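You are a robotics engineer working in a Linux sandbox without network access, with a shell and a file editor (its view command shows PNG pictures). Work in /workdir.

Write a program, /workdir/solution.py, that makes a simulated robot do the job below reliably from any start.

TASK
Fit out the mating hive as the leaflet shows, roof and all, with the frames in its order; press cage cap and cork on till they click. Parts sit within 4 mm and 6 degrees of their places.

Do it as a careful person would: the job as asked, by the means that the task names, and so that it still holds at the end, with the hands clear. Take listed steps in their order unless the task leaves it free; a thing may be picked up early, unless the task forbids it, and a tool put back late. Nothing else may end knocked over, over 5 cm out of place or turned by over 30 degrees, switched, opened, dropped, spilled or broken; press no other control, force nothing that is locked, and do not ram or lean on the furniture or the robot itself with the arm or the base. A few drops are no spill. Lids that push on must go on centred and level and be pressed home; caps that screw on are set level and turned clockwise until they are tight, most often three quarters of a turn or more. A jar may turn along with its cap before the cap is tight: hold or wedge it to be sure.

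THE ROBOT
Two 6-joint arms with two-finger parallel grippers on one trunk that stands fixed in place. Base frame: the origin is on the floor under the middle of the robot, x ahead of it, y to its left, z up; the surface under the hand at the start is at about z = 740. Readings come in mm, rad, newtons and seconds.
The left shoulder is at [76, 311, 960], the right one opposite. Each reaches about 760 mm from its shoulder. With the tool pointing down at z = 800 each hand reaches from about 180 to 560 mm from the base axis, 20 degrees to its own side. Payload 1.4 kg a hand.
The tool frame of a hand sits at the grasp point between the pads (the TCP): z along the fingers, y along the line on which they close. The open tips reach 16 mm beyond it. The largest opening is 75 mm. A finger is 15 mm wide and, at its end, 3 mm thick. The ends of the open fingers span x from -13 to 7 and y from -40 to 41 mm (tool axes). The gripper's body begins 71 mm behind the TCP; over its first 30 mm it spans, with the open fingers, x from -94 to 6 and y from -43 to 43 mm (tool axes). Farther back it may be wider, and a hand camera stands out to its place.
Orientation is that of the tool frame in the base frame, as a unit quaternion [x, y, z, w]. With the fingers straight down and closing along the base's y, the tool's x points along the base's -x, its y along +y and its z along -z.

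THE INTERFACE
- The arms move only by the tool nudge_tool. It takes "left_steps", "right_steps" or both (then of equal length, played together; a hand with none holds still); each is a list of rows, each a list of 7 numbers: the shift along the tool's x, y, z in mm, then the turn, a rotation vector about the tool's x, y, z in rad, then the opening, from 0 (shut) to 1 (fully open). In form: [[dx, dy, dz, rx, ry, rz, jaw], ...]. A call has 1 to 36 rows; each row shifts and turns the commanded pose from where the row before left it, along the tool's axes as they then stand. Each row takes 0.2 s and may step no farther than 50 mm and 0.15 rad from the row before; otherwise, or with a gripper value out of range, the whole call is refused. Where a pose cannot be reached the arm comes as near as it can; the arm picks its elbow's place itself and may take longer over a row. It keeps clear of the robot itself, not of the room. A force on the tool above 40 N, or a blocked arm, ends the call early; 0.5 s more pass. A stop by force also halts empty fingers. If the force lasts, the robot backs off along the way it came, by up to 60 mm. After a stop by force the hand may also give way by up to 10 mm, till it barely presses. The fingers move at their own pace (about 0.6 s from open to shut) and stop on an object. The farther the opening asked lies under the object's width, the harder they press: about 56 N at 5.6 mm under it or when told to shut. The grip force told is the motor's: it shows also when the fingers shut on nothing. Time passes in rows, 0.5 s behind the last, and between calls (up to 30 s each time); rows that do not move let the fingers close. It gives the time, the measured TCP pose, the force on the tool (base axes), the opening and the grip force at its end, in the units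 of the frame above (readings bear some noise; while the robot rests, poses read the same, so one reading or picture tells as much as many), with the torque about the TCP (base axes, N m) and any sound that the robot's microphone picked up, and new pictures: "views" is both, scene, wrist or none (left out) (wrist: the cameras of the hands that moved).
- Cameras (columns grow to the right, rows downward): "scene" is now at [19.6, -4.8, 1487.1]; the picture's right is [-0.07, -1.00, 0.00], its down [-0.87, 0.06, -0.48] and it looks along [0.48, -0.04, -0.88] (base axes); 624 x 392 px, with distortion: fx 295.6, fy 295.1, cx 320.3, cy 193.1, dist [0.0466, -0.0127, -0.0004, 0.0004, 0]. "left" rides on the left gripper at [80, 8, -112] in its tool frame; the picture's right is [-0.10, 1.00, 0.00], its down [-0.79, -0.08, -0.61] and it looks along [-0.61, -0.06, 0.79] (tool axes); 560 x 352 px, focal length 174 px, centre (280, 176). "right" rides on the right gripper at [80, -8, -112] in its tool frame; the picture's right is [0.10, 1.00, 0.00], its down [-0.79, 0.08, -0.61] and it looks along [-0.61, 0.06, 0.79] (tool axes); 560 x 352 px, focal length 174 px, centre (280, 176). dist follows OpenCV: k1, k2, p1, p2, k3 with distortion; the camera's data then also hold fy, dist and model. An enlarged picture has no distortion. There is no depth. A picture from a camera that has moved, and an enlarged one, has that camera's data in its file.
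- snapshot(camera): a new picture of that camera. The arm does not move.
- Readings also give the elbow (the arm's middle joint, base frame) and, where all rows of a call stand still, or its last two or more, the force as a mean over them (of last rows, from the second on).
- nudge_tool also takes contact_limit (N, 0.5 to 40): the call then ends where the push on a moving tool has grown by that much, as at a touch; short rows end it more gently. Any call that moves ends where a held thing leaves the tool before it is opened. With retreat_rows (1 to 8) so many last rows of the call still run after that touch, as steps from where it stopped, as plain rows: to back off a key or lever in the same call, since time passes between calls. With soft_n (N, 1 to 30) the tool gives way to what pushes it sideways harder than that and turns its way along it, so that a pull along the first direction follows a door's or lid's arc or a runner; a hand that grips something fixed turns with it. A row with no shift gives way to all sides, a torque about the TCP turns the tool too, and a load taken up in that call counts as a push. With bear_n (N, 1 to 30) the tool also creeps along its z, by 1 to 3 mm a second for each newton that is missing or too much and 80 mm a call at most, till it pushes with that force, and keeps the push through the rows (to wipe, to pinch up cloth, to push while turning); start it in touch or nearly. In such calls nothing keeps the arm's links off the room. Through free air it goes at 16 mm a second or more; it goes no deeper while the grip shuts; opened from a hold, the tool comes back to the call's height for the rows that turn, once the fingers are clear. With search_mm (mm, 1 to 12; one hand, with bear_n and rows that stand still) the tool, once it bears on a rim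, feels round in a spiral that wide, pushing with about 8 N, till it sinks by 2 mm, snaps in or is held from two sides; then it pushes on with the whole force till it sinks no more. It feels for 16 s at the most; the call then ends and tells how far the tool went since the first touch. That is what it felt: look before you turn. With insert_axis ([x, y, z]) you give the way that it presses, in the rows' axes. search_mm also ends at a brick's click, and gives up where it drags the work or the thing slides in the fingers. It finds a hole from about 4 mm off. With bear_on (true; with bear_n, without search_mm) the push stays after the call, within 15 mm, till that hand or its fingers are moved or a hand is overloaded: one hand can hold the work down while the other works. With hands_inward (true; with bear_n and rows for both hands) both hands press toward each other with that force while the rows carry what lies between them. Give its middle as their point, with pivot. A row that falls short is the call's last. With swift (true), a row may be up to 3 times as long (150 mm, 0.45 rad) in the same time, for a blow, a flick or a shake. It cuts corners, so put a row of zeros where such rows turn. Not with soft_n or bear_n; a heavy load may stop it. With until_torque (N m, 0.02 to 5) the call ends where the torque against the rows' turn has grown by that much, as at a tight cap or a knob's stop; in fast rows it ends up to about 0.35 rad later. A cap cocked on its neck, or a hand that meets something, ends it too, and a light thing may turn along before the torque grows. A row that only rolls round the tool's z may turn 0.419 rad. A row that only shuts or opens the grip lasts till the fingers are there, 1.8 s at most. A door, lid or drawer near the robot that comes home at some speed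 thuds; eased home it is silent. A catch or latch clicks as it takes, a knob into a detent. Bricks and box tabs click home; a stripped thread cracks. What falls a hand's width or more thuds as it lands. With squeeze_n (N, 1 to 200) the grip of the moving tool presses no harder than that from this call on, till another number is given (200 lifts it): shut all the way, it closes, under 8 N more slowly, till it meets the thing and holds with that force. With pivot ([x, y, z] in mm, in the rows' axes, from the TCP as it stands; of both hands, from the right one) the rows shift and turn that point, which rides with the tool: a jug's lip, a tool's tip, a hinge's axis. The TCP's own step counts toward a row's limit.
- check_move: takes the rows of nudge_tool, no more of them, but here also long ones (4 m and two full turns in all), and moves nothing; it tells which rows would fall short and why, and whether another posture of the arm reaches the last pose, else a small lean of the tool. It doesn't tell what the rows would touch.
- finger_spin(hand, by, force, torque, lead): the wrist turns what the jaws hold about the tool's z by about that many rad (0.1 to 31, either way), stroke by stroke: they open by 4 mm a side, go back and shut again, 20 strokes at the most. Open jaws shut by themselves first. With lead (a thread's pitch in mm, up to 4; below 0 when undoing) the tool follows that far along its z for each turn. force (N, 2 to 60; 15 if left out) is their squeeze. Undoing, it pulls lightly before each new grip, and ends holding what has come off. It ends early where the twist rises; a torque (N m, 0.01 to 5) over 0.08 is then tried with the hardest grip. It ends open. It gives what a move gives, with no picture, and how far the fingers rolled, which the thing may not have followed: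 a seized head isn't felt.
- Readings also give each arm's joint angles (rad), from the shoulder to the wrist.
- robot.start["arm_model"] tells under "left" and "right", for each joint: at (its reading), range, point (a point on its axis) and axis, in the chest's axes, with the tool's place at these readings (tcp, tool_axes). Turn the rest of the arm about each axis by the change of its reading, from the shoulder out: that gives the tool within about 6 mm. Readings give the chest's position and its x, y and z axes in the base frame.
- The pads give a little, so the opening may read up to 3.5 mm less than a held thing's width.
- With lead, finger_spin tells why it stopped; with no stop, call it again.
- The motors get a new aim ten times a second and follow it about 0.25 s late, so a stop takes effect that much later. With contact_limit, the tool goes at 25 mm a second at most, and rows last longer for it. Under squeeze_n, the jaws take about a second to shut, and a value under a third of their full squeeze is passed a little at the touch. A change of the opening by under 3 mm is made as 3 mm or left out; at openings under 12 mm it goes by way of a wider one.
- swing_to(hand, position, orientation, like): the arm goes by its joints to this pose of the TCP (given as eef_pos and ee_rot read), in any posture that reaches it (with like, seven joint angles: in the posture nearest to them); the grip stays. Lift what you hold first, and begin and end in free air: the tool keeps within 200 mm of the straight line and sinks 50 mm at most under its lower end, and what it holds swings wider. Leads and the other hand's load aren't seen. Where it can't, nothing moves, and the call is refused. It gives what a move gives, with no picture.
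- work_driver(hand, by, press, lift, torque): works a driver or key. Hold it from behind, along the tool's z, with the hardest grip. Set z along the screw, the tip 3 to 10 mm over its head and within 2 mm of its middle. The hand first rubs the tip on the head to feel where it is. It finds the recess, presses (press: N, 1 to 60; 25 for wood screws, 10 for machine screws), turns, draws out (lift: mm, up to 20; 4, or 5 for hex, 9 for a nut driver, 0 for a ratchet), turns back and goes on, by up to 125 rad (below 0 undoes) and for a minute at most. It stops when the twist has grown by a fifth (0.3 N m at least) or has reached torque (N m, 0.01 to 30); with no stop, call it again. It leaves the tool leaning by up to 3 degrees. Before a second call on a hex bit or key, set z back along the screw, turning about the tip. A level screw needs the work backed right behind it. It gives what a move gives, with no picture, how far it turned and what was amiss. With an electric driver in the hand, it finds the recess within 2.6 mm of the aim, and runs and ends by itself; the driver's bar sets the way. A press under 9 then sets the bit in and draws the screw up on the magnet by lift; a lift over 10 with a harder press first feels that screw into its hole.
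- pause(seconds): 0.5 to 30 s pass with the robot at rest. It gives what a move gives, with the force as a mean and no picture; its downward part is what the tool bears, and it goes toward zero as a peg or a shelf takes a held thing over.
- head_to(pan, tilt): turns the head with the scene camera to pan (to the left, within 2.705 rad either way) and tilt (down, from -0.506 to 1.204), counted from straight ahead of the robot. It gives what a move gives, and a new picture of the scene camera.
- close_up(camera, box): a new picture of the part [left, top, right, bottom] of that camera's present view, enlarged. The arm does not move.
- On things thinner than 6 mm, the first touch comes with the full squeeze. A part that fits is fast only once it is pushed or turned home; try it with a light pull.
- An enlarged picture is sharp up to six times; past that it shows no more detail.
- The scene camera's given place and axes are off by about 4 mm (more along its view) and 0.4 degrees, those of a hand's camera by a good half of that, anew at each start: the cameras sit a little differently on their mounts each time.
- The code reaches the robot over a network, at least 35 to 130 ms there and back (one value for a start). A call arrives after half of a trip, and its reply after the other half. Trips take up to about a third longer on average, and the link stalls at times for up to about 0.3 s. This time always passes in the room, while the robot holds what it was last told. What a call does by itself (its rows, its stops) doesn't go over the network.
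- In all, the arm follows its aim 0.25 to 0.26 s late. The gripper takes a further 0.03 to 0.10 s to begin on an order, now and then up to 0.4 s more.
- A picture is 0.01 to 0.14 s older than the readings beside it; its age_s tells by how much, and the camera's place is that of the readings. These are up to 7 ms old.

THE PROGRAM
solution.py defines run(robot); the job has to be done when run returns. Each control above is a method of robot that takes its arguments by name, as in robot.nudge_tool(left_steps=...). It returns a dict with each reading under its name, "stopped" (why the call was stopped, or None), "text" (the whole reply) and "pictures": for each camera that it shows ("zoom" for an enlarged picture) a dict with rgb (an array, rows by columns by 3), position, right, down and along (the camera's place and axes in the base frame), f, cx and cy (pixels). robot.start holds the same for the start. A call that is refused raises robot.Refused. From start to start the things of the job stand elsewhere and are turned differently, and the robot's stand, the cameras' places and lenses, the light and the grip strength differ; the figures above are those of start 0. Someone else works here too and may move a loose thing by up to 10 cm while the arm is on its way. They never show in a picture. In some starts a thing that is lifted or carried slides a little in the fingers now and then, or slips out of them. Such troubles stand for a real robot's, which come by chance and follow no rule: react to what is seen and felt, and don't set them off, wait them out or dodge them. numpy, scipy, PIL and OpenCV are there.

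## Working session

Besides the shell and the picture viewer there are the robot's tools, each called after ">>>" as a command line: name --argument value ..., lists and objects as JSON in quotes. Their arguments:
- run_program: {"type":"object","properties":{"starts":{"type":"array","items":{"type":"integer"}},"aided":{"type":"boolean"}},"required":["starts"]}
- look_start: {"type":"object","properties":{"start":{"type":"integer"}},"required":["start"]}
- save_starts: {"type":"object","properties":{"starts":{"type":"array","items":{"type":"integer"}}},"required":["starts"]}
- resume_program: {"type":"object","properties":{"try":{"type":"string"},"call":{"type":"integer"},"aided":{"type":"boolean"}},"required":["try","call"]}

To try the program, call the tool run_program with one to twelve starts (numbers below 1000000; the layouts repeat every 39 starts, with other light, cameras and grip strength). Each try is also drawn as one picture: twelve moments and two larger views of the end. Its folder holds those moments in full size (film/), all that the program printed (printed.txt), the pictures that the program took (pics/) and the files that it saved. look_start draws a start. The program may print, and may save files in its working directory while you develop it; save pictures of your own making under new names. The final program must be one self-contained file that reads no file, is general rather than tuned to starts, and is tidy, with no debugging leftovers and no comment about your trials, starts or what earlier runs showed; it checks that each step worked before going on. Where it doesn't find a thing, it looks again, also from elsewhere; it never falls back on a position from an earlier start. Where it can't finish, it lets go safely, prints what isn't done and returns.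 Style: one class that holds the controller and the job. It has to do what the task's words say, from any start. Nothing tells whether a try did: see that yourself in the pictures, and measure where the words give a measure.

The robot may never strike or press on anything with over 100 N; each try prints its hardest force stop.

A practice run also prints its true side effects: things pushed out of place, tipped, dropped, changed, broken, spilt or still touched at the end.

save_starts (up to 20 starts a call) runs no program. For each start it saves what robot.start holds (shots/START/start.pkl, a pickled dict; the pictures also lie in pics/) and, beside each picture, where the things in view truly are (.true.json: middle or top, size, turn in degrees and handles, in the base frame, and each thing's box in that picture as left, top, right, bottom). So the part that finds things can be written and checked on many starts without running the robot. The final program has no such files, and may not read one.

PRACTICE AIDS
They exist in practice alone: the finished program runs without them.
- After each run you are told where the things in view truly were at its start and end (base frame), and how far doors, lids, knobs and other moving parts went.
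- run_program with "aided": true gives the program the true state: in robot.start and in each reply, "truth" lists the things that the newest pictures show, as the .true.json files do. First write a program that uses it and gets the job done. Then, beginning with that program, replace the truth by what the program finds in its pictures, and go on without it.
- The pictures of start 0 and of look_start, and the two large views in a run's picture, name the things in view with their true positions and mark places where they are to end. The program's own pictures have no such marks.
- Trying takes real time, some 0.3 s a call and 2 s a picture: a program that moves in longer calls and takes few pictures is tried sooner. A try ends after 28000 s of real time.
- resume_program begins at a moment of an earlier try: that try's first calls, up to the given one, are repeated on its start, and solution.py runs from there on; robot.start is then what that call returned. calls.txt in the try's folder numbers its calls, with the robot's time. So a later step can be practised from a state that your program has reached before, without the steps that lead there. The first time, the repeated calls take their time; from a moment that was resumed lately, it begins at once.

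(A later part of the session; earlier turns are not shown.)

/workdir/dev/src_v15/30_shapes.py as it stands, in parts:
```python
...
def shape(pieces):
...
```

```bash
cd /workdir; ls runs/039_start247 runs/039_start247/film; ls runs/039_start247/pics | wc -l; sed -n 1,400p runs/039_start247/calls.txt | cut -c1-150 | awk 'NR%1==0' | tail -n +150 | head -150
```

```text
runs/039_start247:
calls.txt
film
film.png
pics
printed.txt
solution.py

runs/039_start247/film:
00_0s.png
01_111s.png
02_236s.png
03_349s.png
04_553s.png
05_783s.png
06_1211s.png
07_1547s.png
08_1960s.png
09_2214s.png
10_2686s.png
11_3173s.png
626
150 378.4 s close_up
151 378.8 s close_up
152 378.9 s close_up
153 381.5 s nudge_tool
154 382.9 s nudge_tool
155 384.6 s nudge_tool
156 385.6 s nudge_tool
157 387.3 s nudge_tool
158 388.9 s nudge_tool
159 394.7 s nudge_tool
160 394.9 s snapshot
161 396.1 s nudge_tool
162 397.1 s nudge_tool
163 398.2 s nudge_tool
164 399.2 s nudge_tool
165 400.2 s nudge_tool
166 401.3 s nudge_tool
167 402.3 s nudge_tool
168 404.0 s nudge_tool
169 405.1 s nudge_tool
170 406.1 s nudge_tool
171 406.9 s swing_to
172 408.1 s nudge_tool
173 410.2 s nudge_tool
174 410.3 s snapshot
175 410.7 s close_up
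176 410.8 s close_up
177 418.7 s nudge_tool
178 423.7 s nudge_tool
179 423.8 s snapshot
180 425.7 s nudge_tool
181 426.8 s nudge_tool
182 426.9 s close_up
183 428.2 s nudge_tool
184 429.2 s nudge_tool
185 430.2 s nudge_tool
186 432.8 s nudge_tool
187 434.8 s nudge_tool
188 436.8 s nudge_tool
189 437.8 s nudge_tool
190 438.9 s nudge_tool
191 439.9 s nudge_tool
192 441.5 s nudge_tool
193 443.1 s nudge_tool
194 447.2 s nudge_tool
195 447.3 s snapshot
196 448.5 s nudge_tool
197 449.6 s nudge_tool
198 450.6 s nudge_tool
199 451.6 s nudge_tool
200 452.6 s nudge_tool
201 454.0 s nudge_tool
202 455.1 s nudge_tool
203 455.9 s swing_to
204 457.1 s nudge_tool
205 459.2 s nudge_tool
206 459.3 s snapshot
207 467.2 s nudge_tool
208 467.3 s snapshot
209 469.2 s nudge_tool
210 469.4 s close_up
211 470.5 s nudge_tool
212 472.0 s nudge_tool
213 473.5 s nudge_tool
214 474.9 s nudge_tool
215 476.1 s nudge_tool
216 477.7 s nudge_tool
217 482.9 s nudge_tool
218 483.0 s snapshot
219 484.2 s nudge_tool
220 485.3 s nudge_tool
221 486.3 s nudge_tool
222 487.5 s nudge_tool
223 488.6 s nudge_tool
224 489.7 s nudge_tool
225 491.3 s nudge_tool
226 492.3 s nudge_tool
227 493.2 s swing_to
228 494.8 s nudge_tool
229 496.9 s nudge_tool
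230 497.0 s snapshot
231 501.9 s nudge_tool
232 502.0 s snapshot
233 504.1 s nudge_tool
234 505.1 s nudge_tool
235 505.2 s close_up
236 506.5 s nudge_tool
237 507.7 s nudge_tool
238 509.4 s nudge_tool
239 510.4 s nudge_tool
240 512.0 s nudge_tool
241 513.5 s nudge_tool
242 514.6 s nudge_tool
243 515.8 s nudge_tool
244 517.4 s nudge_tool
245 524.8 s nudge_tool
246 525.0 s snapshot
247 525.1 s close_up
248 531.1 s nudge_tool
249 531.2 s snapshot
250 536.6 s nudge_tool
251 536.7 s snapshot
252 536.8 s close_up
253 539.4 s nudge_tool
254 542.3 s nudge_tool
255 542.4 s close_up
256 542.5 s close_up
257 543.9 s nudge_tool
258 544.9 s nudge_tool
259 546.0 s nudge_tool
260 547.0 s nudge_tool
261 548.0 s nudge_tool
262 548.1 s close_up
263 548.3 s close_up
264 549.8 s nudge_tool
265 550.9 s nudge_tool
266 551.9 s nudge_tool
267 553.0 s nudge_tool
268 554.1 s nudge_tool
269 554.2 s close_up
270 554.3 s close_up
271 555.8 s nudge_tool
272 556.8 s nudge_tool
273 557.8 s nudge_tool
274 558.9 s nudge_tool
275 559.9 s nudge_tool
276 567.7 s nudge_tool
277 572.2 s nudge_tool
278 573.2 s nudge_tool
279 574.2 s nudge_tool
280 575.2 s nudge_tool
281 576.2 s nudge_tool
282 578.1 s nudge_tool
283 579.1 s nudge_tool
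284 580.1 s nudge_tool
285 581.4 s nudge_tool
286 582.2 s swing_to
287 583.4 s nudge_tool
288 585.9 s nudge_tool
289 586.0 s close_up
290 586.1 s close_up
291 596.5 s nudge_tool
292 597.5 s nudge_tool
293 597.6 s snapshot
294 599.4 s nudge_tool
295 599.5 s close_up
296 600.6 s nudge_tool
297 601.6 s nudge_tool
298 603.1 s nudge_tool
299 604.5 s nudge_tool
```

View /workdir/runs/039_start247/film.png

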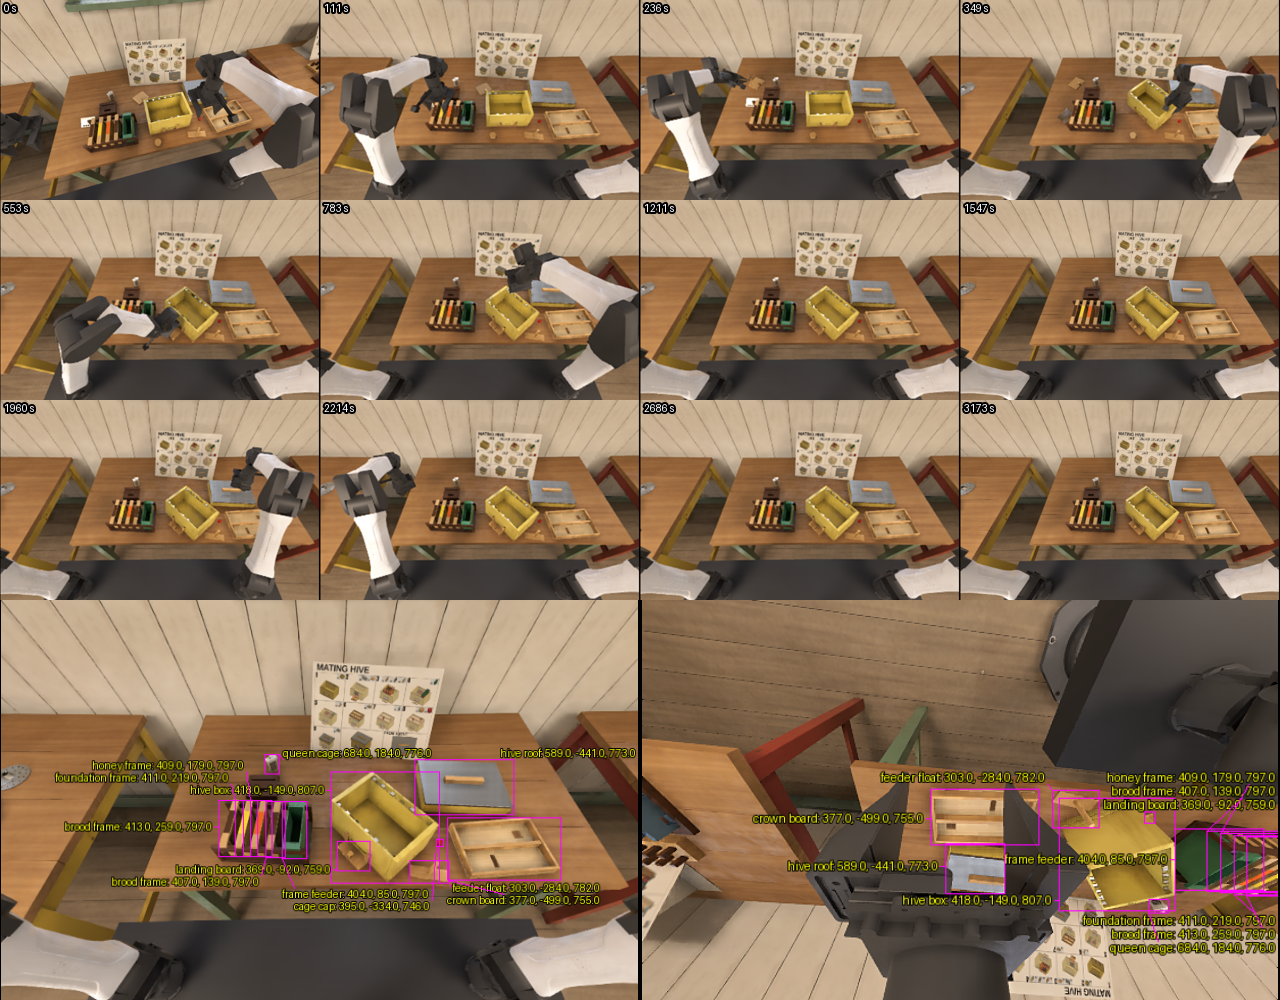

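```bash
cd /workdir/runs/039_start247; cat printed.txt; ls pics | grep png | tr '\n' ' ' | cut -c1-3500; echo; sed -n 300,400p calls.txt | tr '\n' ';'; ls ../../tools; cat ../../tools/ev.sh ../../tools/lg.sh; cat ../../dev/full.py
```

```text
Trouble: the left arm was stopped in row 5 (left hand): the held thing left the tool; the commanded pose is now the measured one.
Trouble: the guard doesn't show at its place.
Trouble: nothing is seen of the guard.
Trouble: nothing is seen of the guard.
Trouble: nothing is seen of the guard.
Trouble: nothing is seen of the guard.
Trouble: nothing is seen of the guard.
Trouble: nothing is seen of the guard.
Not fitted: guard, foundation frame, brood frame, second brood frame, honey frame, feeder, float, crown board, cage, cork, cap, roof.
000_left.png 000_right.png 000_scene.png 004_scene.png 005_zoom.png 006_zoom.png 007_zoom.png 008_zoom.png 009_zoom.png 010_zoom.png 013_left.png 014_left.png 015_zoom.png 019_right.png 020_right.png 021_zoom.png 024_right.png 025_zoom.png 029_left.png 031_zoom.png 034_left.png 035_zoom.png 038_left.png 041_zoom.png 055_left.png 069_left.png 072_left.png 076_zoom.png 091_left.png 092_zoom.png 112_left.png 113_zoom.png 117_left.png 133_left.png 138_right.png 140_zoom.png 151_right.png 153_right.png 155_zoom.png 156_zoom.png 157_zoom.png 167_right.png 170_right.png 172_zoom.png 173_zoom.png 174_zoom.png 182_right.png 197_right.png 198_zoom.png 199_zoom.png 203_left.png 206_zoom.png 220_left.png 231_left.png 234_left.png 236_zoom.png 244_left.png 257_left.png 259_left.png 262_zoom.png 274_left.png 275_zoom.png 277_left.png 279_left.png 280_zoom.png 283_zoom.png 284_zoom.png 290_zoom.png 291_zoom.png 298_zoom.png 299_zoom.png 319_zoom.png 320_zoom.png 323_left.png 325_zoom.png 342_scene.png 343_zoom.png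 344_zoom.png 345_zoom.png 346_zoom.png 347_zoom.png 348_zoom.png 350_left.png 352_zoom.png 366_left.png 378_left.png 380_left.png 383_zoom.png 396_left.png 397_zoom.png 399_left.png 400_zoom.png 404_zoom.png 405_zoom.png 411_zoom.png 412_zoom.png 418_zoom.png 419_zoom.png 425_zoom.png 426_zoom.png 429_left.png 430_zoom.png 431_zoom.png 437_scene.png 438_zoom.png 439_zoom.png 440_zoom.png 441_zoom.png 442_zoom.png 443_zoom.png 445_right.png 446_zoom.png 449_right.png 450_zoom.png 454_left.png 455_zoom.png 457_left.png 458_zoom.png 461_left.png 462_zoom.png 465_right.png 466_zoom.png 470_left.png 471_zoom.png 473_left.png 474_zoom.png 477_right.png 478_zoom.png 482_left.png 483_zoom.png 486_left.png 487_zoom.png 490_right.png 491_zoom.png 493_right.png 494_zoom.png 498_left.png 499_zoom.png 505_scene.png 506_zoom.png 507_zoom.png 508_zoom.png 509_zoom.png 510_zoom.png 511_zoom.png 513_right.png 514_zoom.png 517_left.png 518_zoom.png 522_right.png 523_zoom.png 525_right.png 526_zoom.png 530_left.png 531_zoom.png 533_left.png 534_zoom.png 538_right.png 539_zoom.png 542_left.png 543_zoom.png 546_right.png 547_zoom.png 551_left.png 552_zoom.png 554_left.png 555_zoom.png 558_right.png 559_zoom.png 563_left.png 564_zoom.png 567_right.png 568_zoom.png 574_scene.png 575_zoom.png 576_zoom.png 577_zoom.png 578_zoom.png 579_zoom.png 580_zoom.png 582_left.png 583_zoom.png 586_right.png 587_zoom.png 591_left.png 592_zoom.png 595_right.png 596_zoom.png 599_left.png 600_zoom.png 603_left.png 604_zoom.png 607_right.png 608_zoom.png 611_left.png 612_zoom.png 615_right.png 616_zoom.png 620_left.png 621_zoom.png 623_left.png 624_zoom.png 627_right.png 628_zoom.png 630_right.png 631_zoom.png 634_right.png 635_zoom.png 641_scene.png 642_zoom.png 643_zoom.png 644_zoom.png 645_zoom.png 646_zoom.png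 647_zoom.png 649_right.png 650_zoom.png 653_left.png 654_zoom.png 656_left.png 657_zoom.png 660_left.png 661_zoom.png 664_right.png 665_zoom.png 668_left.png 669_zoom.png 671_left.png 672_zoom.png 675_left.png 676_zoom.png 679_right.png 680_zoom.png 682_right.png 683_zoom.png 686_left.png 687_zoom.png 690_right.png 691_zoom.png 694_right.png 695_zoom.png 698_left.png 699_zoom.png 705_scene.png 706_zoom.png 707_zoom.png 708_zoom.png 709_zoom.png 710_zoom.png 711_zoom.png 713_right.png 714_zoom.png 717_left.png 718_zoom.png 721_right.png 722_zoom.png 724_right.png 725_zoom.png 729_left.png 730_zoom.png 732_left.png 733_zoom.png 735_left.png 736_zoom.png 738_left.png 739_zoo

300 605.9 s nudge_tool;301 606.9 s nudge_tool;302 608.0 s nudge_tool;303 609.2 s nudge_tool;304 611.6 s nudge_tool;305 612.4 s swing_to;306 613.2 s swing_to;307 614.1 s swing_to;308 615.3 s nudge_tool;309 617.3 s nudge_tool;310 621.2 s nudge_tool;311 621.3 s snapshot;312 621.4 s close_up;313 621.5 s close_up;314 621.7 s close_up;315 621.8 s close_up;316 621.9 s close_up;317 622.1 s close_up;318 631.5 s nudge_tool;319 631.6 s snapshot;320 633.5 s nudge_tool;321 633.6 s close_up;322 634.7 s nudge_tool;323 635.9 s nudge_tool;324 637.0 s nudge_tool;325 638.0 s nudge_tool;326 639.4 s nudge_tool;327 640.8 s nudge_tool;328 642.2 s nudge_tool;329 643.3 s nudge_tool;330 644.3 s nudge_tool;331 645.3 s nudge_tool;332 646.6 s nudge_tool;333 648.2 s nudge_tool;334 651.7 s nudge_tool;335 651.8 s snapshot;336 652.9 s nudge_tool;337 653.9 s nudge_tool;338 655.0 s nudge_tool;339 656.0 s nudge_tool;340 657.0 s nudge_tool;341 658.7 s nudge_tool;342 659.7 s nudge_tool;343 660.5 s swing_to;344 662.0 s nudge_tool;345 664.0 s nudge_tool;346 664.1 s snapshot;347 670.4 s nudge_tool;348 670.5 s snapshot;349 672.5 s nudge_tool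;350 673.6 s nudge_tool;351 673.7 s close_up;352 674.9 s nudge_tool;353 675.9 s nudge_tool;354 677.0 s nudge_tool;355 678.0 s nudge_tool;356 680.1 s nudge_tool;357 681.9 s nudge_tool;358 683.5 s nudge_tool;359 684.5 s nudge_tool;360 685.8 s nudge_tool;361 687.4 s nudge_tool;362 693.6 s nudge_tool;363 693.7 s snapshot;364 693.9 s close_up;365 697.1 s nudge_tool;366 697.3 s snapshot;367 697.4 s close_up;368 701.2 s nudge_tool;369 703.2 s nudge_tool;370 704.5 s nudge_tool;371 704.6 s close_up;372 704.7 s close_up;373 706.7 s nudge_tool;374 707.7 s nudge_tool;375 708.8 s nudge_tool;376 709.8 s nudge_tool;377 710.8 s nudge_tool;378 710.9 s close_up;379 711.0 s close_up;380 712.5 s nudge_tool;381 713.5 s nudge_tool;382 714.5 s nudge_tool;383 715.6 s nudge_tool;384 716.6 s nudge_tool;385 716.7 s close_up;386 716.9 s close_up;387 722.5 s nudge_tool;388 723.5 s nudge_tool;389 724.4 s swing_to;390 725.4 s nudge_tool;391 727.5 s nudge_tool;392 727.6 s close_up;393 727.7 s close_up;394 731.8 s nudge_tool;395 731.9 s snapshot;396 732.2 s close_up;397 732.3 s close_up;398 734.2 s swing_to;399 735.0 s swing_to;400 736.2 s nudge_tool;a.py
all.sh
arm_ov.py
b1.py
bias.py
bundle.py
chk.py
cl.py
cover.py
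d_.py
data.py
dbg.py
diag.py
ed.py
ev.sh
evt.py
far.py
fr.py
fr2.py
fr3.py
fr4.py
frm.py
g1.py
g2.py
g3.py
g4.py
g5.py
g9.py
jl.py
lg.sh
lk.py
looks.py
meas.py
mock.py
mont.py
p1.py
p2.py
p3.py
pr.py
prof.py
rp.py
s1.py
shv.py
sig.py
st.py
stiff.py
sum.py
sum2.py
sur.py
t.py
t1.py
t10.py
t2.py
t3.py
t4.py
t5.py
t6.py
t7.py
t8.py
t9.py
tab.py
tab2.py
top.py
v1.py
wt.py
#!/bin/bash
# main events only
awk -F'|' -v a=${2:-0} -v b=${3:-99999} '$1+0>=a && $1+0<=b' runs/$1/log.txt | grep -E "TROUBLE|RESULT|DRAG|SHOVE|shoved|STOP|  ! |Error|real|refind" | sed -E 's/ +/ /g; s/; the commanded pose is now the measured one//g' | cut -c1-${W:-130}
#!/bin/bash
# lg.sh run from to : condensed log between call numbers
awk -F'|' -v a=${2:-0} -v b=${3:-99999} '$1+0>=a && $1+0<=b' runs/$1/log.txt | grep -v "  seek" | sed -E 's/ ; box [0-9.]+ err.*//; s/ +/ /g; s/the commanded pose is now the measured one//g' | cut -c1-${W:-150}
def run(robot): main(robot,lambda d:d.run())
```

```bash
cd /workdir; cat tools/mont.py; cd runs/039_start247; python3 - <<'EOF'
import cv2,numpy as np
names='275_zoom 280_zoom 283_zoom 284_zoom 298_zoom 299_zoom 319_zoom 320_zoom 323_left 325_zoom 343_zoom 345_zoom'.split()
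def m(names,out,cols=4,w=480):
    ims=[]
    for n in names:
        im=cv2.imread('pics/'+n+'.png'); im=cv2.resize(im,(w,int(w*352/560)),interpolation=cv2.INTER_AREA); cv2.putText(im,n,(5,18),0,.6,(0,255,255),2); ims.append(im)
    while len(ims)%cols: ims.append(ims[0]*0)
    cv2.imwrite(out,np.vstack([np.hstack(ims[i:i+cols]) for i in range(0,len(ims),cols)]))
m(names,'/workdir/view/a.png')
m('352_zoom 396_left 397_zoom 400_zoom 404_zoom 405_zoom 411_zoom 412_zoom 418_zoom 419_zoom 425_zoom 426_zoom'.split(),'/workdir/view/b.png')
EOF
```

```text
import sys,cv2,numpy as np
def mont(files,out,cols=2,scale=1.0,label=True):
    ims=[cv2.imread(f) if isinstance(f,str) else f for f in files]
    if scale!=1: ims=[cv2.resize(i,None,fx=scale,fy=scale,interpolation=cv2.INTER_CUBIC if scale>1 else cv2.INTER_AREA) for i in ims]
    h=max(i.shape[0] for i in ims);w=max(i.shape[1] for i in ims)
    rows=(len(ims)+cols-1)//cols
    M=np.zeros((rows*h,cols*w,3),np.uint8)
    for k,i in enumerate(ims):
        y,x=(k//cols)*h,(k%cols)*w
        M[y:y+i.shape[0],x:x+i.shape[1]]=i
        if label and isinstance(files[k],str):
            p=files[k].split('/')
            cv2.putText(M,(p[1].split('_')[-1] if len(p)>2 else '')+' '+p[-1][:-4],(x+3,y+12),0,0.42,(0,255,255),1)
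    cv2.imwrite(out,M)
if __name__=='__main__':
    mont(sys.argv[4:],sys.argv[1],int(sys.argv[2]),float(sys.argv[3]))
```

View /workdir/view/a.png

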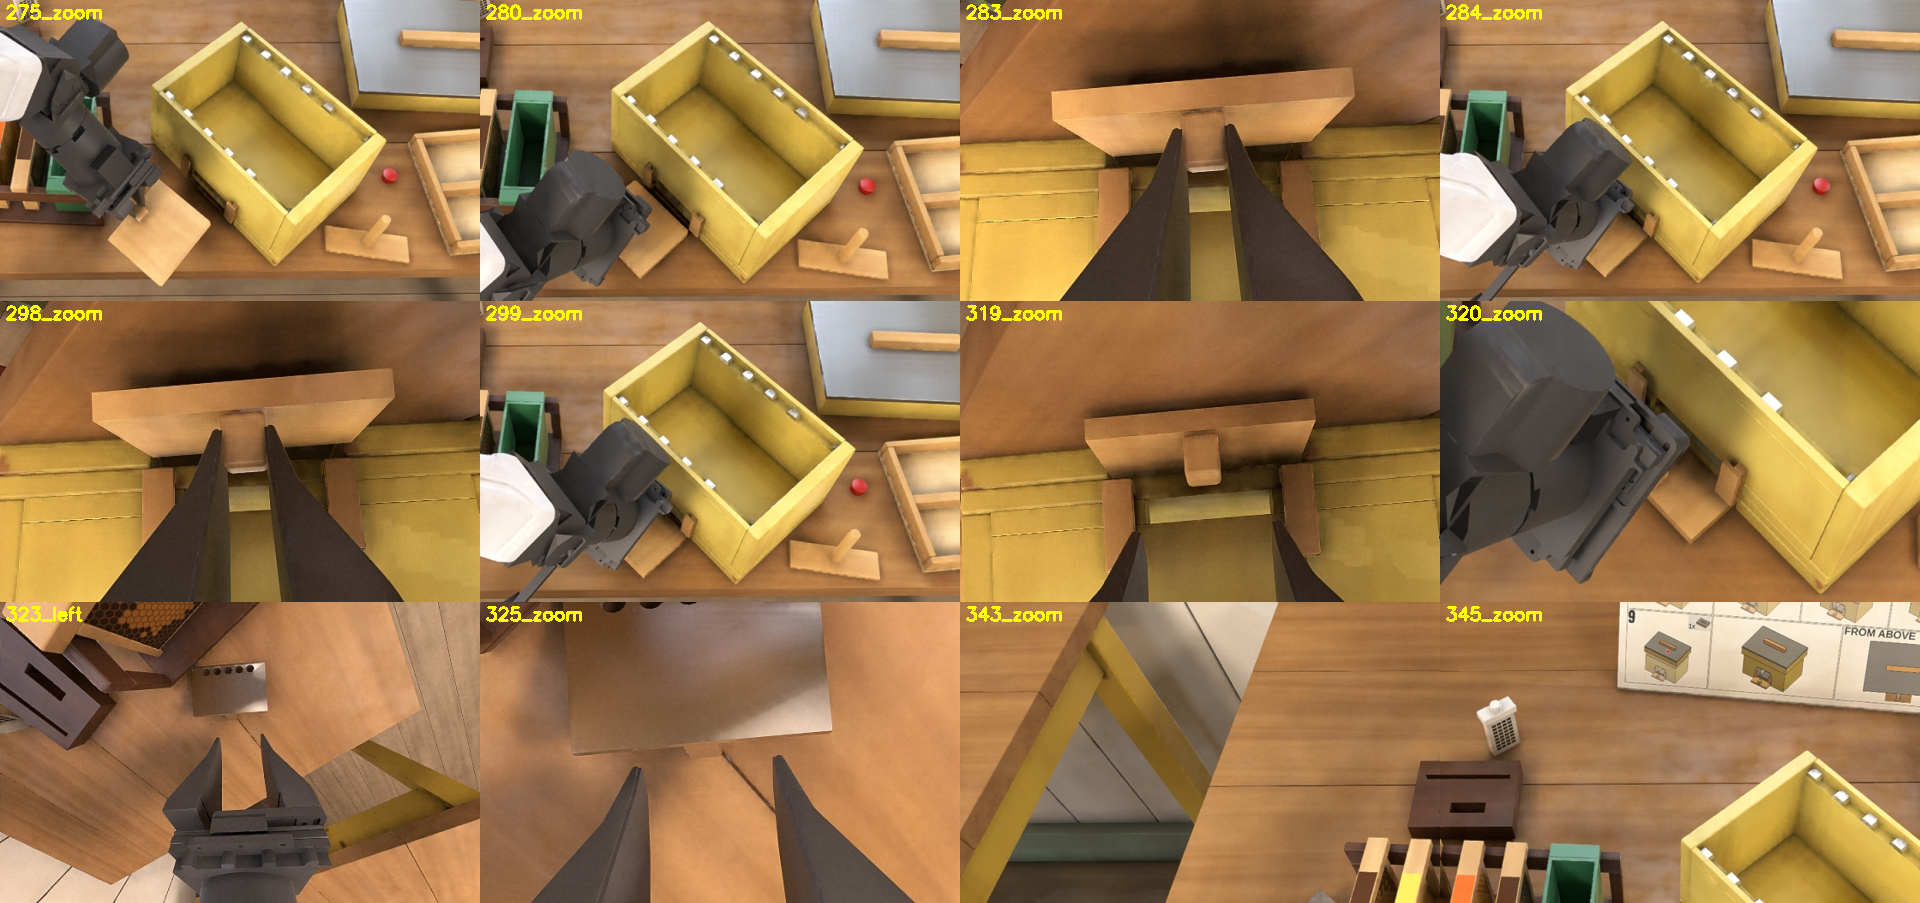

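View /workdir/view/b.png

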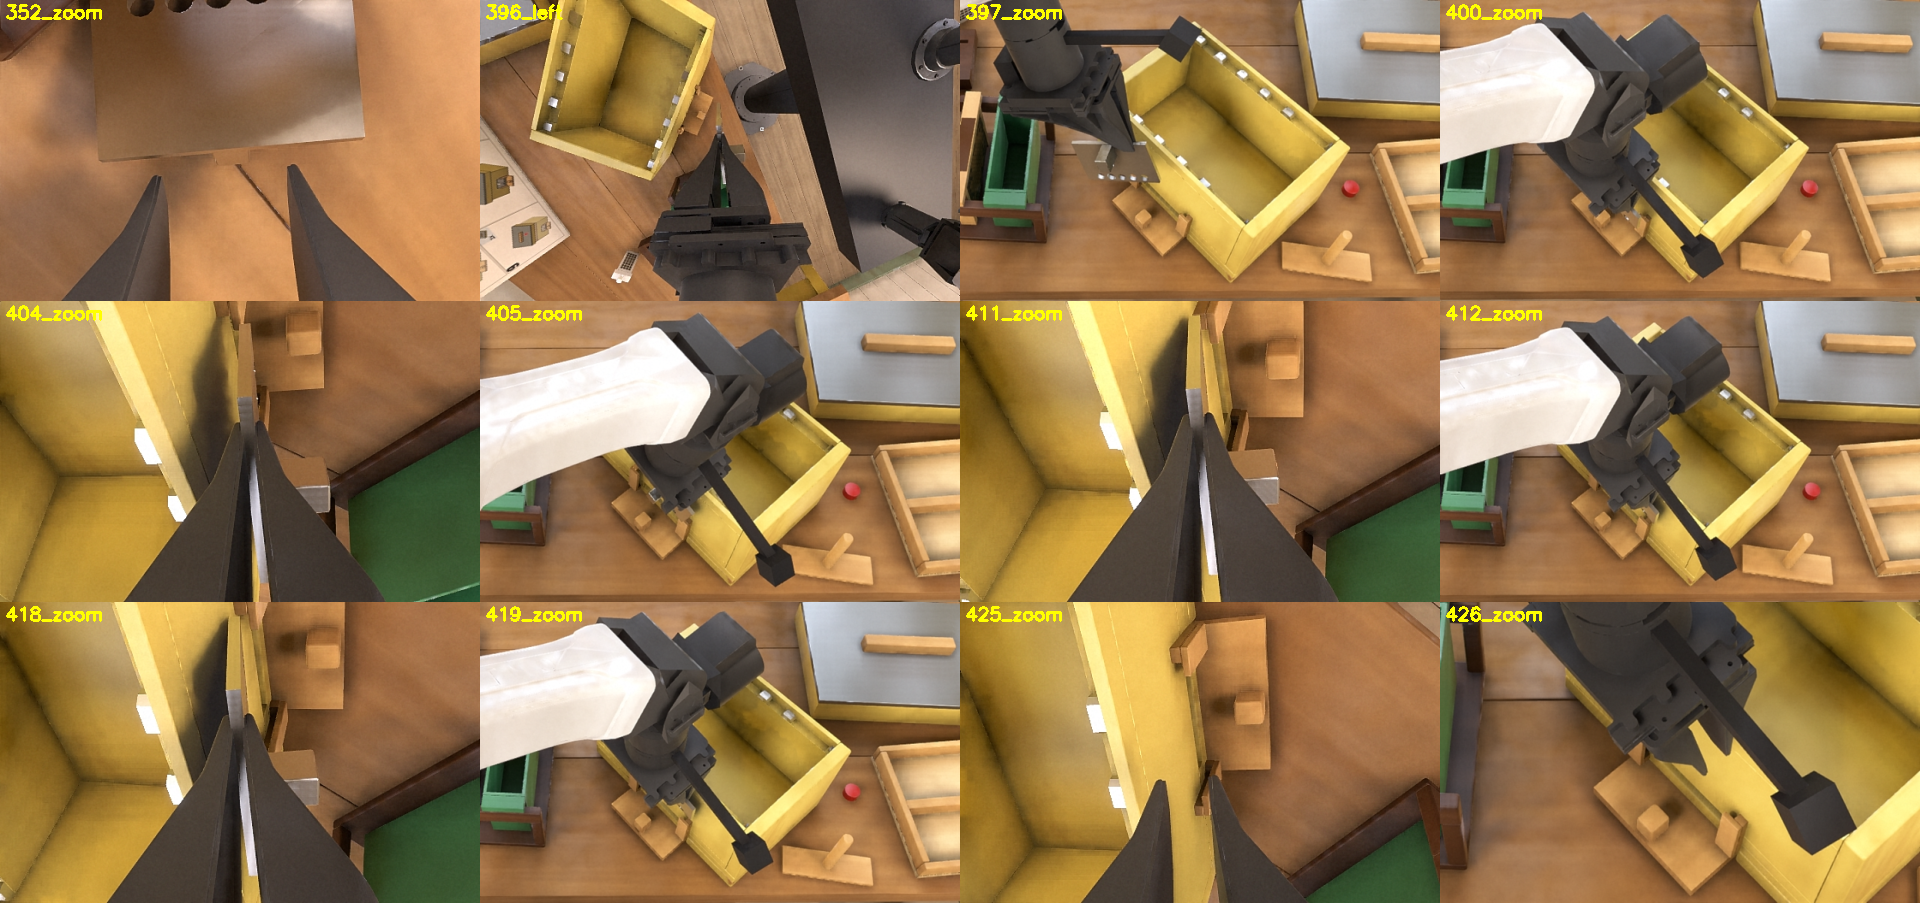

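```bash
cd /workdir/runs/039_start247; python3 - <<'EOF'
import cv2,numpy as np
a=cv2.imread('pics/418_zoom.png'); b=cv2.imread('pics/419_zoom.png'); print(a.shape,b.shape)
h,w=a.shape[:2]; A=a[0:int(h*.75),int(w*.33):int(w*.8)]
h,w=b.shape[:2]; B=b[int(h*.4):int(h*.92),int(w*.22):int(w*.58)]
f=lambda x: cv2.resize(x,(int(x.shape[1]*900/x.shape[0]),900),interpolation=cv2.INTER_CUBIC)
cv2.imwrite('/workdir/view/a.png',np.hstack([f(A),f(B)]))
EOF
cat /workdir/src/30_shapes.py | sed -n 1,195p; cat /workdir/src/72_look.py
```

```text
(352, 560, 3) (388, 624, 3)
# ---------------------------------------------------------------- shapes of the things
# A shape is a list of convex pieces. Its origin lies in the middle of its foot.

# Lightness and two hues of a face that looks up, counted from the table's; then how much each varies.
COLOURS = {
    "table": (0, 0, 0, 0.22, 0.035, 0.04), "yellow": (0.45, -0.18, 0.13, 0.33, 0.05, 0.09),
    "wood": (0.45, -0.09, -0.05, 0.22, 0.035, 0.045), "ply": (0.46, -0.14, -0.1, 0.22, 0.035, 0.04),
    "oak": (0.22, -0.03, 0.01, 0.25, 0.04, 0.05), "dark": (-0.45, 0.01, -0.1, 0.3, 0.07, 0.08),
    "comb": (-0.5, 0, 0.15, 0.4, 0.1, 0.12), "green": (0, -0.8, -0.25, 0.4, 0.2, 0.07),
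    "white": (0.7, -0.28, -0.29, 0.33, 0.04, 0.05), "red": (-0.1, 0.63, -0.01, 0.22, 0.22, 0.11),
    "cork": (0.43, -0.08, -0.04, 0.17, 0.035, 0.045), "steel": (0.33, -0.21, -0.22, 0.42, 0.09, 0.11),
    "zinc": (0.32, -0.32, -0.33, 0.25, 0.04, 0.05), "paper": (0.7, -0.26, -0.26, 0.3, 0.04, 0.05),
    "lemon": (0.5, -0.16, 0.35, 0.16, 0.05, 0.12), "orange": (0.17, 0.42, 0.29, 0.16, 0.13, 0.13),
    "brown": (-0.38, 0.03, -0.05, 0.22, 0.05, 0.06), "black": (-1.0, -0.05, -0.1, 0.55, 0.15, 0.15)}
SIDE_SHADE = np.array([-0.45, 0.07, 0.09])
PAINT = {name: number for number, name in enumerate(COLOURS)}


def piece(corners, colour):
    corners = np.array(corners, float)
    equations = ConvexHull(corners).equations
    planes = equations[np.unique(equations.round(4) + 0.0, axis=0, return_index=True)[1]]
    touches = np.abs(corners @ planes[:, :3].T + planes[:, 3]) < 0.01
    edges = [(corners[i], corners[j], *planes[touches[i] & touches[j], :3][:2])
             for i in range(len(corners)) for j in range(i) if (touches[i] & touches[j]).sum() > 1]
    low, high = corners.min(0), corners.max(0)
    return Record(corners=corners, planes=planes, edges=np.array(edges), paint=PAINT[colour],
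                  middle=(low + high) / 2, half=(high - low) / 2, round=len(corners) > 16)


def block(xs, ys, zs, colour):
    return [piece(list(product(*[(-v, v) if np.isscalar(v) else v for v in (xs, ys)], zs)), colour)]


def pair(xs, ys, zs, colour, axis):
    """A block and its mirror image across an axis."""
    first = block(xs, ys, zs, colour)
    return first + [piece(first[0].corners * (1 - 2 * axis), colour)]


def drum(rings, colour):
    angles = np.arange(20) * 18 * DEG
    return [piece([(r * np.cos(a), r * np.sin(a), z) for z, r in rings for a in angles], colour)]


def sheet(xs, ys, zs, hole_xs, hole_ys, colour):
    """A board with a square hole."""
    return (block((xs[0], hole_xs[0]), ys, zs, colour) + block((hole_xs[1], xs[1]), ys, zs, colour)
            + block(hole_xs, (ys[0], hole_ys[0]), zs, colour) + block(hole_xs, (hole_ys[1], ys[1]), zs, colour))


def comb_frame(label):
    return (block(9.5, 73, (84, 94), "wood") + block(9.5, 53, (0, 8), "wood") + block(7, 53, (8, 84), "comb")
            + pair(9.5, (53, 59), (0, 84), "wood", Y) + block(9, 34.5, (94, 94.1), label))


def shape(pieces):
    corners = np.concatenate([p.corners for p in pieces])
    low, high = corners.min(0), corners.max(0)
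    centroid = np.average([p.middle for p in pieces], 0, [p.half.prod() for p in pieces])
    return Record(pieces=pieces, edges=np.concatenate([p.edges for p in pieces]), centroid=centroid,
                  hull=corners[ConvexHull(corners).vertices], middle=(low + high) / 2, half=(high - low) / 2,
                  middles=np.array([p.middle for p in pieces]), halves=np.array([p.half for p in pieces]),
                  round=np.array([p.round for p in pieces]))


TEETH = [(x - 5.5, x + 5.5) for x in -97.7 + 35.1 * np.arange(5)] + [(101, 104.6)]
CAGE_SLOT, CORK_HOLE, PLY = (-27.8, -38.0), (74.0, 38.2), 6.0

SHAPES = {name: shape(pieces) for name, pieces in {
    "box": (block(119, 80, (16, 28), "yellow") + block(46, 80, (0, 6), "oak")
            + pair((46, 119), 80, (0, 16), "yellow", X) + pair((104.6, 119), 80, (28, 135), "yellow", X)
            + pair(104.6, (74.5, 80), (121, 135), "yellow", Y) + block(104.6, (65.5, 80), (28, 121), "yellow")
            + block(104.6, (-80, -65.5), (39, 121), "yellow") + pair((30, 104.6), (-80, -65.5), (28, 39), "yellow", X)
            + pair((34, 48), (-89, -86.5), (19, 62.5), "oak", X) + pair((41.4, 48), (-86.5, -80), (19, 62.5), "oak", X)
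            + [tooth for xs in TEETH for tooth in pair(xs, (65.8, 74.5), (121, 129), "steel", Y)]),
    "guard": (block(40, (-4, 0), (0, 56), "steel") + block(6, (-26, -4), (38, 56), "steel")
              + [piece([(x + 4.2 * np.cos(a), y, 8 + 4.2 * np.sin(a)) for a in np.arange(0.5, 8) * np.pi / 4
                        for y in (-4.1, 0.1)], "black") for x in range(-24, 25, 12)]),
    "landing board": block(45, 39.5, (0, 9), "wood") + block(7, (-37, -23), (9, 26), "wood"),
    "foundation frame": comb_frame("lemon"),
    "brood frame": comb_frame("brown"),
    "honey frame": comb_frame("orange"),
    "feeder": (pair((19.5, 23), 58, (0, 94), "green", X) + pair(19.5, (54.5, 58), (0, 94), "green", Y)
               + pair(23, (58, 73), (84, 94), "green", Y) + block(19.5, 54.5, (0, 3), "green")),
    "float": block(17, 52, (0, 7.5), "oak") + drum([(7.5, 5.7), (84, 5.7)], "wood"),
    "crown board": (pair(119, (72.5, 80), (PLY, 30), "wood", Y) + pair((111.5, 119), 72.5, (PLY, 30), "wood", X)
                    + block(111.5, 5.5, (PLY, 28), "wood")
                    + sheet((-119, 119), (-80, 0), (0, PLY), CAGE_SLOT[0] + np.array([-6.5, 6.5]),
                            CAGE_SLOT[1] + np.array([-17.8, 17.8]), "ply")
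                    + sheet((-119, 119), (0, 80), (0, PLY), CORK_HOLE[0] + np.array([-12.5, 12.5]),
                            CORK_HOLE[1] + np.array([-12.5, 12.5]), "ply")),
    "cage": block(6, 17, (0, 56), "white") + block(9, 20, (56, 65), "white") + drum([(65, 5.7), (73, 5.7)], "white"),
    "cap": drum([(0, 9.5), (12, 9.5)], "red"),
    "cork": drum([(0, 12), (8, 12)], "cork") + drum([(8, 17.9), (22, 17.9), (24, 16.6)], "cork"),
    "roof": (block(129, 90, (0, 42), "yellow") + block(129.5, 90.5, (42, 45), "zinc")
             + block(59, 8.5, (45, 66), "wood")),
    "rack": (block(125, 74, (0, 6), "dark") + pair(125, (63, 74), (84, 94), "dark", Y)
             + pair((115, 125), (63, 74), (6, 84), "dark", X) + pair((115, 125), (-74, -63), (6, 84), "dark", X)),
    "parts block": (block(50, 45, (0, 24), "dark") + block(41, (19, 25), (24, 24.1), "black")
                    + block(18.5, (-26.5, -13), (24, 24.1), "black")),
    "leaflet": [piece([(x, *corner) for x in (-210, 210) for corner in ((0, 0), (0, 297), (239, 121))], "paper")],
    "apron": block(60, (-200, -80), (0, 100), "table"),
    "hand": (block((-95, 15), 48, (-110, -50), "dark") + block((-40, 10), 30, (-50, 16), "dark")
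             + block((0, 105), 28, (-140, -95), "dark") + block((-90, 0), 45, (-280, -110), "dark")),
    "berth": block(205, 165, (0, 100), "table"),
    "heap": block(90, 90, (-300, 0), "dark"),
    "robot": (block((-200, 196), 416, (872, 888), "dark") + pair((-20, 140), (220, 380), (888, 1000), "dark", Y)
              + block((-80, 70), 70, (888, 1600), "dark") + block((-200, 160), 440, (820, 888), "dark")),
}.items()}
FRAMES = ("foundation frame", "honey frame", "brood frame")
SHAPES |= {kind + " top": shape([part for part in SHAPES[kind].pieces if part.middle[2] > 84]) for kind in FRAMES}

SYMMETRY = {"box": 1, "guard": 1, "landing board": 1, "crown board": 1, "leaflet": 1, "parts block": 1, "cap": 24, "cork": 24}


def likenesses(kind):
    """The turns about its own upright axis that leave a thing as it was."""
    count = SYMMETRY.get(kind, 2)
    return spin(Z, np.arange(count) * 2 * np.pi / count)


def nearest(kind, at, other):
    """Of the poses in which a thing looks the same, the one that is turned most like another pose."""
    alike = at @ likenesses(kind)
    return alike[np.linalg.norm(turn_of(alike @ inverse(other)), axis=1).argmin()]


def full_turn(kind, at):
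    """The least turn about the upright that leaves a thing in a pose as it was."""
    return 2 * np.pi / (len(likenesses(kind)) if abs(at[2, 2]) > 0.99 else 1)


def resting(kind, up):
    """A thing on the table with one of its own directions pointing up."""
    at = pose(turn=unit(np.cross(up, Z) + 1e-6 * X) * np.arccos(np.clip(up[2], -1, 1)))
    at[:3, 3] = -carry(at, SHAPES[kind].middle) * [1, 1, 0]
    at[2, 3] = TABLE - carry(at, SHAPES[kind].hull)[:, 2].min()
    return at


def unlike(kind, ups, angle):
    """A thing on the table in those of some attitudes that differ from each other by an angle or more."""
    kept = []
    for up in ups:
        if all((carry(likenesses(kind), up) @ other).max() < np.cos(angle) for other in kept):
            kept.append(up)
    return [resting(kind, up) for up in kept]


@cache
def rests_of(kind):
    """The ways in which a thing lies firmly on the table; it usually stands, and is set down, in the first."""
    form, lean = SHAPES[kind], {"guard": 60, "leaflet": -26.8}.get(kind, 0) * DEG
    rocking = carry(spin(Z, np.arange(8) * 45 * DEG) @ spin(X, 13 * DEG), Z)

    def height(ups):
        return ((form.centroid - form.hull) @ ups.T).max(0)

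    ups = sorted(-ConvexHull(form.hull).equations[:, :3], key=height)
    firm = [up for up in ups if height(rocking @ resting(kind, up)[:3, :3]).min() > height(up)]
    return unlike(kind, [carry(spin(X, -lean), Z), *firm], 15 * DEG)


def leanings(kind):
    """Attitudes all round, for a thing that lies propped on others; it has most likely tipped over an edge."""
    tipped = [carry(spin(axis, angle), Z) for axis in (X, Y) for angle in np.arange(12) * 30 * DEG]
    return unlike(kind, [*tipped, *unit(np.random.default_rng(0).normal(size=(600, 3)))], 22 * DEG)


def lies_firmly(thing):
    ups = carry(likenesses(thing.kind), thing.at[2, :3])
    return max((ups @ rest[2, :3]).max() for rest in rests_of(thing.kind)) > np.cos(1.5 * DEG)


def body(kind, at, name=None):
    return Record(kind=kind, name=name or kind, shape=SHAPES[kind], at=at, base=None)


def among(thing, others):
    return any(thing is other for other in others)


def is_small(thing):
    return np.linalg.norm(thing.shape.half) < 75


def middle_of(thing):
    return carry(thing.at, thing.shape.middle)


def corners_of(thing):
    return carry(thing.at, thing.shape.hull)



    # ------------------------------------------------------------ looking

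    def blind_balls(self):
        return np.concatenate([np.r_[carry_balls(tool_of(arm), hand_balls(hand, arm.opening)) + [0, 0, 0, 2],
                                     arm_balls(hand, arm.q + offsets_of(arm)) + [0, 0, 0, 12]]
                               for hand, arm in self.arms.items()])

    def hand_view(self, arm, focus=None):
        """A picture from a hand, enlarged around some points if they are given."""
        arm.lens.at = eye_of(arm)
        if focus is None:
            picture = self.order("snapshot", camera=arm.hand)["pictures"][arm.hand]
        else:
            picture = self.order("close_up", camera=arm.hand, box=box_around(arm.lens, focus, 1.5, 3.2))["pictures"]["zoom"]
        view = view_of(picture, eye_of(arm), self.blind_balls())
        view.table = arm.table = balance(view, arm.table)
        view.play, view.errors = eye_play(arm)
        return view

    def head_view(self, focus):
        """A picture from the head, enlarged around some points."""
        picture = self.order("close_up", camera="scene", box=box_around(self.head, focus, 2, 6))["pictures"]["zoom"]
        view = view_of(picture, self.head.at, self.blind_balls())
        view.table = balance(view, self.head.table)
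        view.play = freedoms(view.at, [3, 3, 2, 0.15 * DEG, 0.15 * DEG, 0.15 * DEG])
        return view

    def stereo(self, arm, tool):
        """How well (0 to 1) the head would tell the place of a hand's load along the sight of that hand's camera."""
        points = carry(tool @ arm.grip, arm.held.shape.edges[:, :2].mean(1))
        blind = np.r_[carry_balls(tool, hand_balls(arm.hand, arm.opening)),
                      arm_balls(arm.hand, solve(arm.hand, tool)[0]) + [0, 0, 0, 12]]
        share = visible(Record(**{**vars(self.head), "blind": blind}), self.obstacles(arm.held), points).mean()
        return share * np.linalg.norm(np.cross(unit(points.mean(0) - self.head.at[:3, 3]), tool[:3, :3] @ CAMERA_SIGHT))

    def show(self, arm, near, base):
        """Holds a load where the head sees it well, not far from a tool pose, and looks at it together with a base."""
        middle, marks = carry(near @ arm.grip, arm.held.shape.middle), carry(base.at, base.shape.edges[:, :2].mean(1))
        tools = (pose(middle + self.dice.uniform((-70, -70, 0), (70, 70, 90), (1500, 3)))
                 @ spin(Z, self.dice.uniform(-1.8, 1.8, 1500)) @ pose(turn=0.3 * self.dice.normal(size=(1500, 3)))
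                 @ pose(-middle) @ near)
        postures, room = solve(arm.hand, tools)

        def merit(k):
            shown = in_sight(Record(**{**vars(arm.lens), "at": tools[k] @ arm.mount}), marks).mean()
            detour = span(arm.hand, postures[k], solve(arm.hand, near)[0])
            return self.stereo(arm, tools[k]).clip(max=0.6) + 0.5 * min(shown, 0.8) - detour / 2500

        some = np.flatnonzero(room > 0.15)[:400]
        some = some[self.clearance(arm, postures[some]) > 22][:150] if len(some) else some
        if len(some):
            self.travel(arm, tools[max(some, key=merit)])
            self.sight(arm, base, with_head=True)

    def showing(self, views):
        """The things of which the views should show something, the sharpest first."""
        things, finest = [thing for thing in self.obstacles() if thing.kind != "leaflet"], {}
        marks = [carry(thing.at, thing.shape.edges[:, :2].mean(1)) for thing in things]
        points, owners = np.concatenate(marks), np.repeat(np.arange(len(things)), list(map(len, marks)))
        for view in views:
            grain = np.linalg.norm(points - view.at[:3, 3], axis=1) / view.f
            for k in np.flatnonzero(visible(view, things, points) & (grain < 2.5)):
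                finest[owners[k]] = min(finest.get(owners[k], np.inf), grain[k])
        return [things[number] for number in sorted(finest, key=finest.get)]

    def match(self, views, wanted, carrier, unsure, loose, width, depth):
        """Fits the views' cameras and the wanted things to each other; the first view is the carrier's.

        An unsure thing may have slid, and if loose it may also be tilted or raised. The carrier's load may have slid
        in the fingers, along its camera's sight by depth. width widens all that.
        What the views don't bear out stays as it was known.
        """
        held = carrier and carrier.held
        load = self.riders(held) if held else []
        play = [([view, *load * (view is views[0])], view.play) for view in views]
        for thing in wanted:
            radius, slides = np.linalg.norm(thing.shape.half), not thing.base or thing.kind == "crown board"
            if thing is held:
                along_sight = tool_of(carrier) @ frame_of((0, 0, 0), Y, CAMERA_SIGHT)
                twists = width * freedoms(along_sight, [2.5, 1.2, depth, 1.5 * DEG, 4 * DEG, 1.5 * DEG])
            elif thing is unsure and loose:
                twists = in_the_air(thing, 2.5 * width, width * min(2.5 / radius, 0.06))[1]
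            else:
                spread = (1 + 1.5 * slides) * width if thing is unsure else 0.4 + 0.4 * slides + slides * bool(thing.base)
                twists = on_table(thing, spread, spread / radius)[1]
            play.append((self.riders(thing), twists))
        before = [thing.at for thing in wanted]
        result = fit(views, self.obstacles(), wanted, play)
        for thing, at in zip(wanted, before):
            if support(result, thing) < 0.2 and not thing.base:
                self.shift(thing, at)
        return result

    def interpret(self, views, carrier=None, unsure=None, loose=False, guesses=(), depth=2.5):
        """Matches views in several ways, each from what was known, and keeps the best fit.

        guesses are other poses from which the unsure thing may have slid; they are given the benefit of the doubt.
        """
        chief = [thing for thing in (carrier and carrier.held, unsure) if thing]
        wanted = chief + [thing for thing in self.showing(views) if not among(thing, chief)][:8]
        members = [*views, *self.obstacles()]
        known, best = [member.at for member in members], None
        for guess, width in (*[(guess, 1) for guess in guesses], (None, 1), (None, 3)):
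            if width > 1 and best.merit > WELL_BORNE + 0.03:
                break
            for member, at in zip(members, known):
                member.at = at
            if guess is not None:
                self.shift(unsure, guess)
            if carrier:
                self.follow(carrier, carrier.first_grip)
            result = self.match(views, wanted, carrier, unsure, loose and guess is None, width, depth)
            result.merit = np.mean([support(result, thing) for thing in chief] or [support(result)]) + 0.04 * (guess is not None)
            if not best or result.merit > best.merit + 0.03:
                best, best.views, best.poses = result, views, [member.at for member in members]
        for member, at in zip(members, best.poses):
            member.at = at
        return best

    def look(self, arm, focus=None, with_head=False, beside=None, **doubts):
        """Takes a picture from a hand and learns from it where the hand, its load and the things around are; gives the fit.

        The head may add a picture of the load, the unsure thing and another beside them.
        """
        views = [self.hand_view(arm, focus)]
        if with_head:
            shown = [corners_of(thing) for thing in (arm.held, doubts.get("unsure"), beside) if thing]
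            views.append(self.head_view(np.concatenate(shown)))
        gauged = arm.held and with_head and self.stereo(arm, tool_of(arm)) > FAIR_STEREO
        result = self.interpret(views, arm, depth=0.5 if arm.held and is_small(arm.held) and not gauged else 2.5, **doubts)
        scenery = [thing for thing in self.obstacles(arm.held) if result.borne.get(thing.name, (0, 0))[1] > 25]
        if scenery and support(result, *scenery) < 0.22 and arm.calibrated:
            arm.doubt, arm.calibrated = arm.doubt + np.diag((0.45 * ERROR_SPREADS) ** 2), False
            return self.look(arm, focus, with_head, beside, **doubts)
        if support(result) > 0.2:
            errors, arm.calibrated = views[0].errors, True
            arm.error = arm.error + errors @ result.amounts[:6]
            arm.doubt = arm.doubt - 0.9 * errors @ (np.eye(6) - result.covariance[:6, :6]) @ errors.T
        if arm.held:
            if support(result, arm.held) > 0.25:
                arm.grip = inverse(tool_of(arm)) @ arm.held.at
            if mismatch(arm.held.kind, arm.grip, arm.first_grip) > 8 or gauged and support(result, arm.held) > 0.33:
                arm.first_grip = arm.grip
            self.follow(arm, arm.grip)
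        return result

    def sight(self, arm, thing, **options):
        """Looks at a thing that the hand is about to work on; it, or another one nearby, may have been moved meanwhile."""
        known = {other.name: other.at for other in self.obstacles()}
        result = self.look(arm, unsure=thing, loose=not thing.base and not lies_firmly(thing), **options)
        suspects = [self.things[name] for name, (share, count) in result.borne.items() if share < 0.15 and count > 100]
        suspects = [other for other in suspects if other.kind in MOVABLE and not other.base
                    and not among(other, [thing, arm.held])]
        if support(result, thing) < WELL_BORNE - 0.06 * bool(thing.base):
            suspects.append(self.foundation(thing))
        for suspect in suspects:
            views = [self.hand_view(arm, around(suspect.at, 130)), self.head_view(around(suspect.at, 170))]
            shown = max(self.refind(suspect, views, 125), support(result, thing) - 0.05)
            if suspect is thing and shown < 0.22 and proof(views, self.obstacles(), thing).share > 0.3 and thing.kind != "box":
                self.forget(thing)
                raise RuntimeError(f"the {thing.name} is gone")
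        for other in (thing, *suspects):
            if mismatch(other.kind, other.at, known[other.name]) > 22:
                raise RuntimeError(f"the {other.name} isn't where it was")

    def refind(self, thing, views, reach):
        """Searches views for a thing that has slid from its known place, or for its lid; gives how well it is then borne out."""
        top = [thing, *(rider for rider in self.riders(thing) if rider.kind in ("crown board", "roof"))][-1]
        others, centre = self.obstacles(thing), pose(middle_of(top) * [1, 1, 0])
        rest = spin(Z, -heading(top.at)) @ inverse(centre) @ top.at
        shown, known = proof(views, self.obstacles(), top), tried(views, others, top.kind, top.at, on_table, DEG)
        known = max(credit(shown), credit(known.proof) if known else 0)
        found = search(views, others, top.kind, [rest], centre[:2, 3], (reach, reach))
        if not found or credit(found.proof) < max(known + 0.08, 0.35 if shown.share > 0.25 else SURE + 0.05):
            return known
        turned_round = len(self.riders(thing)) > 1 and abs(heading(found.at @ inverse(top.at))) > np.pi / 2
        self.shift(thing, nearest(top.kind, found.at @ spin(Z, np.pi * turned_round), top.at) @ inverse(top.at) @ thing.at)
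        return credit(found.proof)

    def face(self, points, needs, arms):
        """Brings the best of some hands to where its camera shows the neediest points; gives that arm."""
        options = [choose_viewpoint(arm, points, needs, self.obstacles(), self.lost.values(), self.dice) for arm in arms]
        best = max(options, key=lambda option: option.merit)
        self.travel(best.arm, best.tool)
        return best.arm
```

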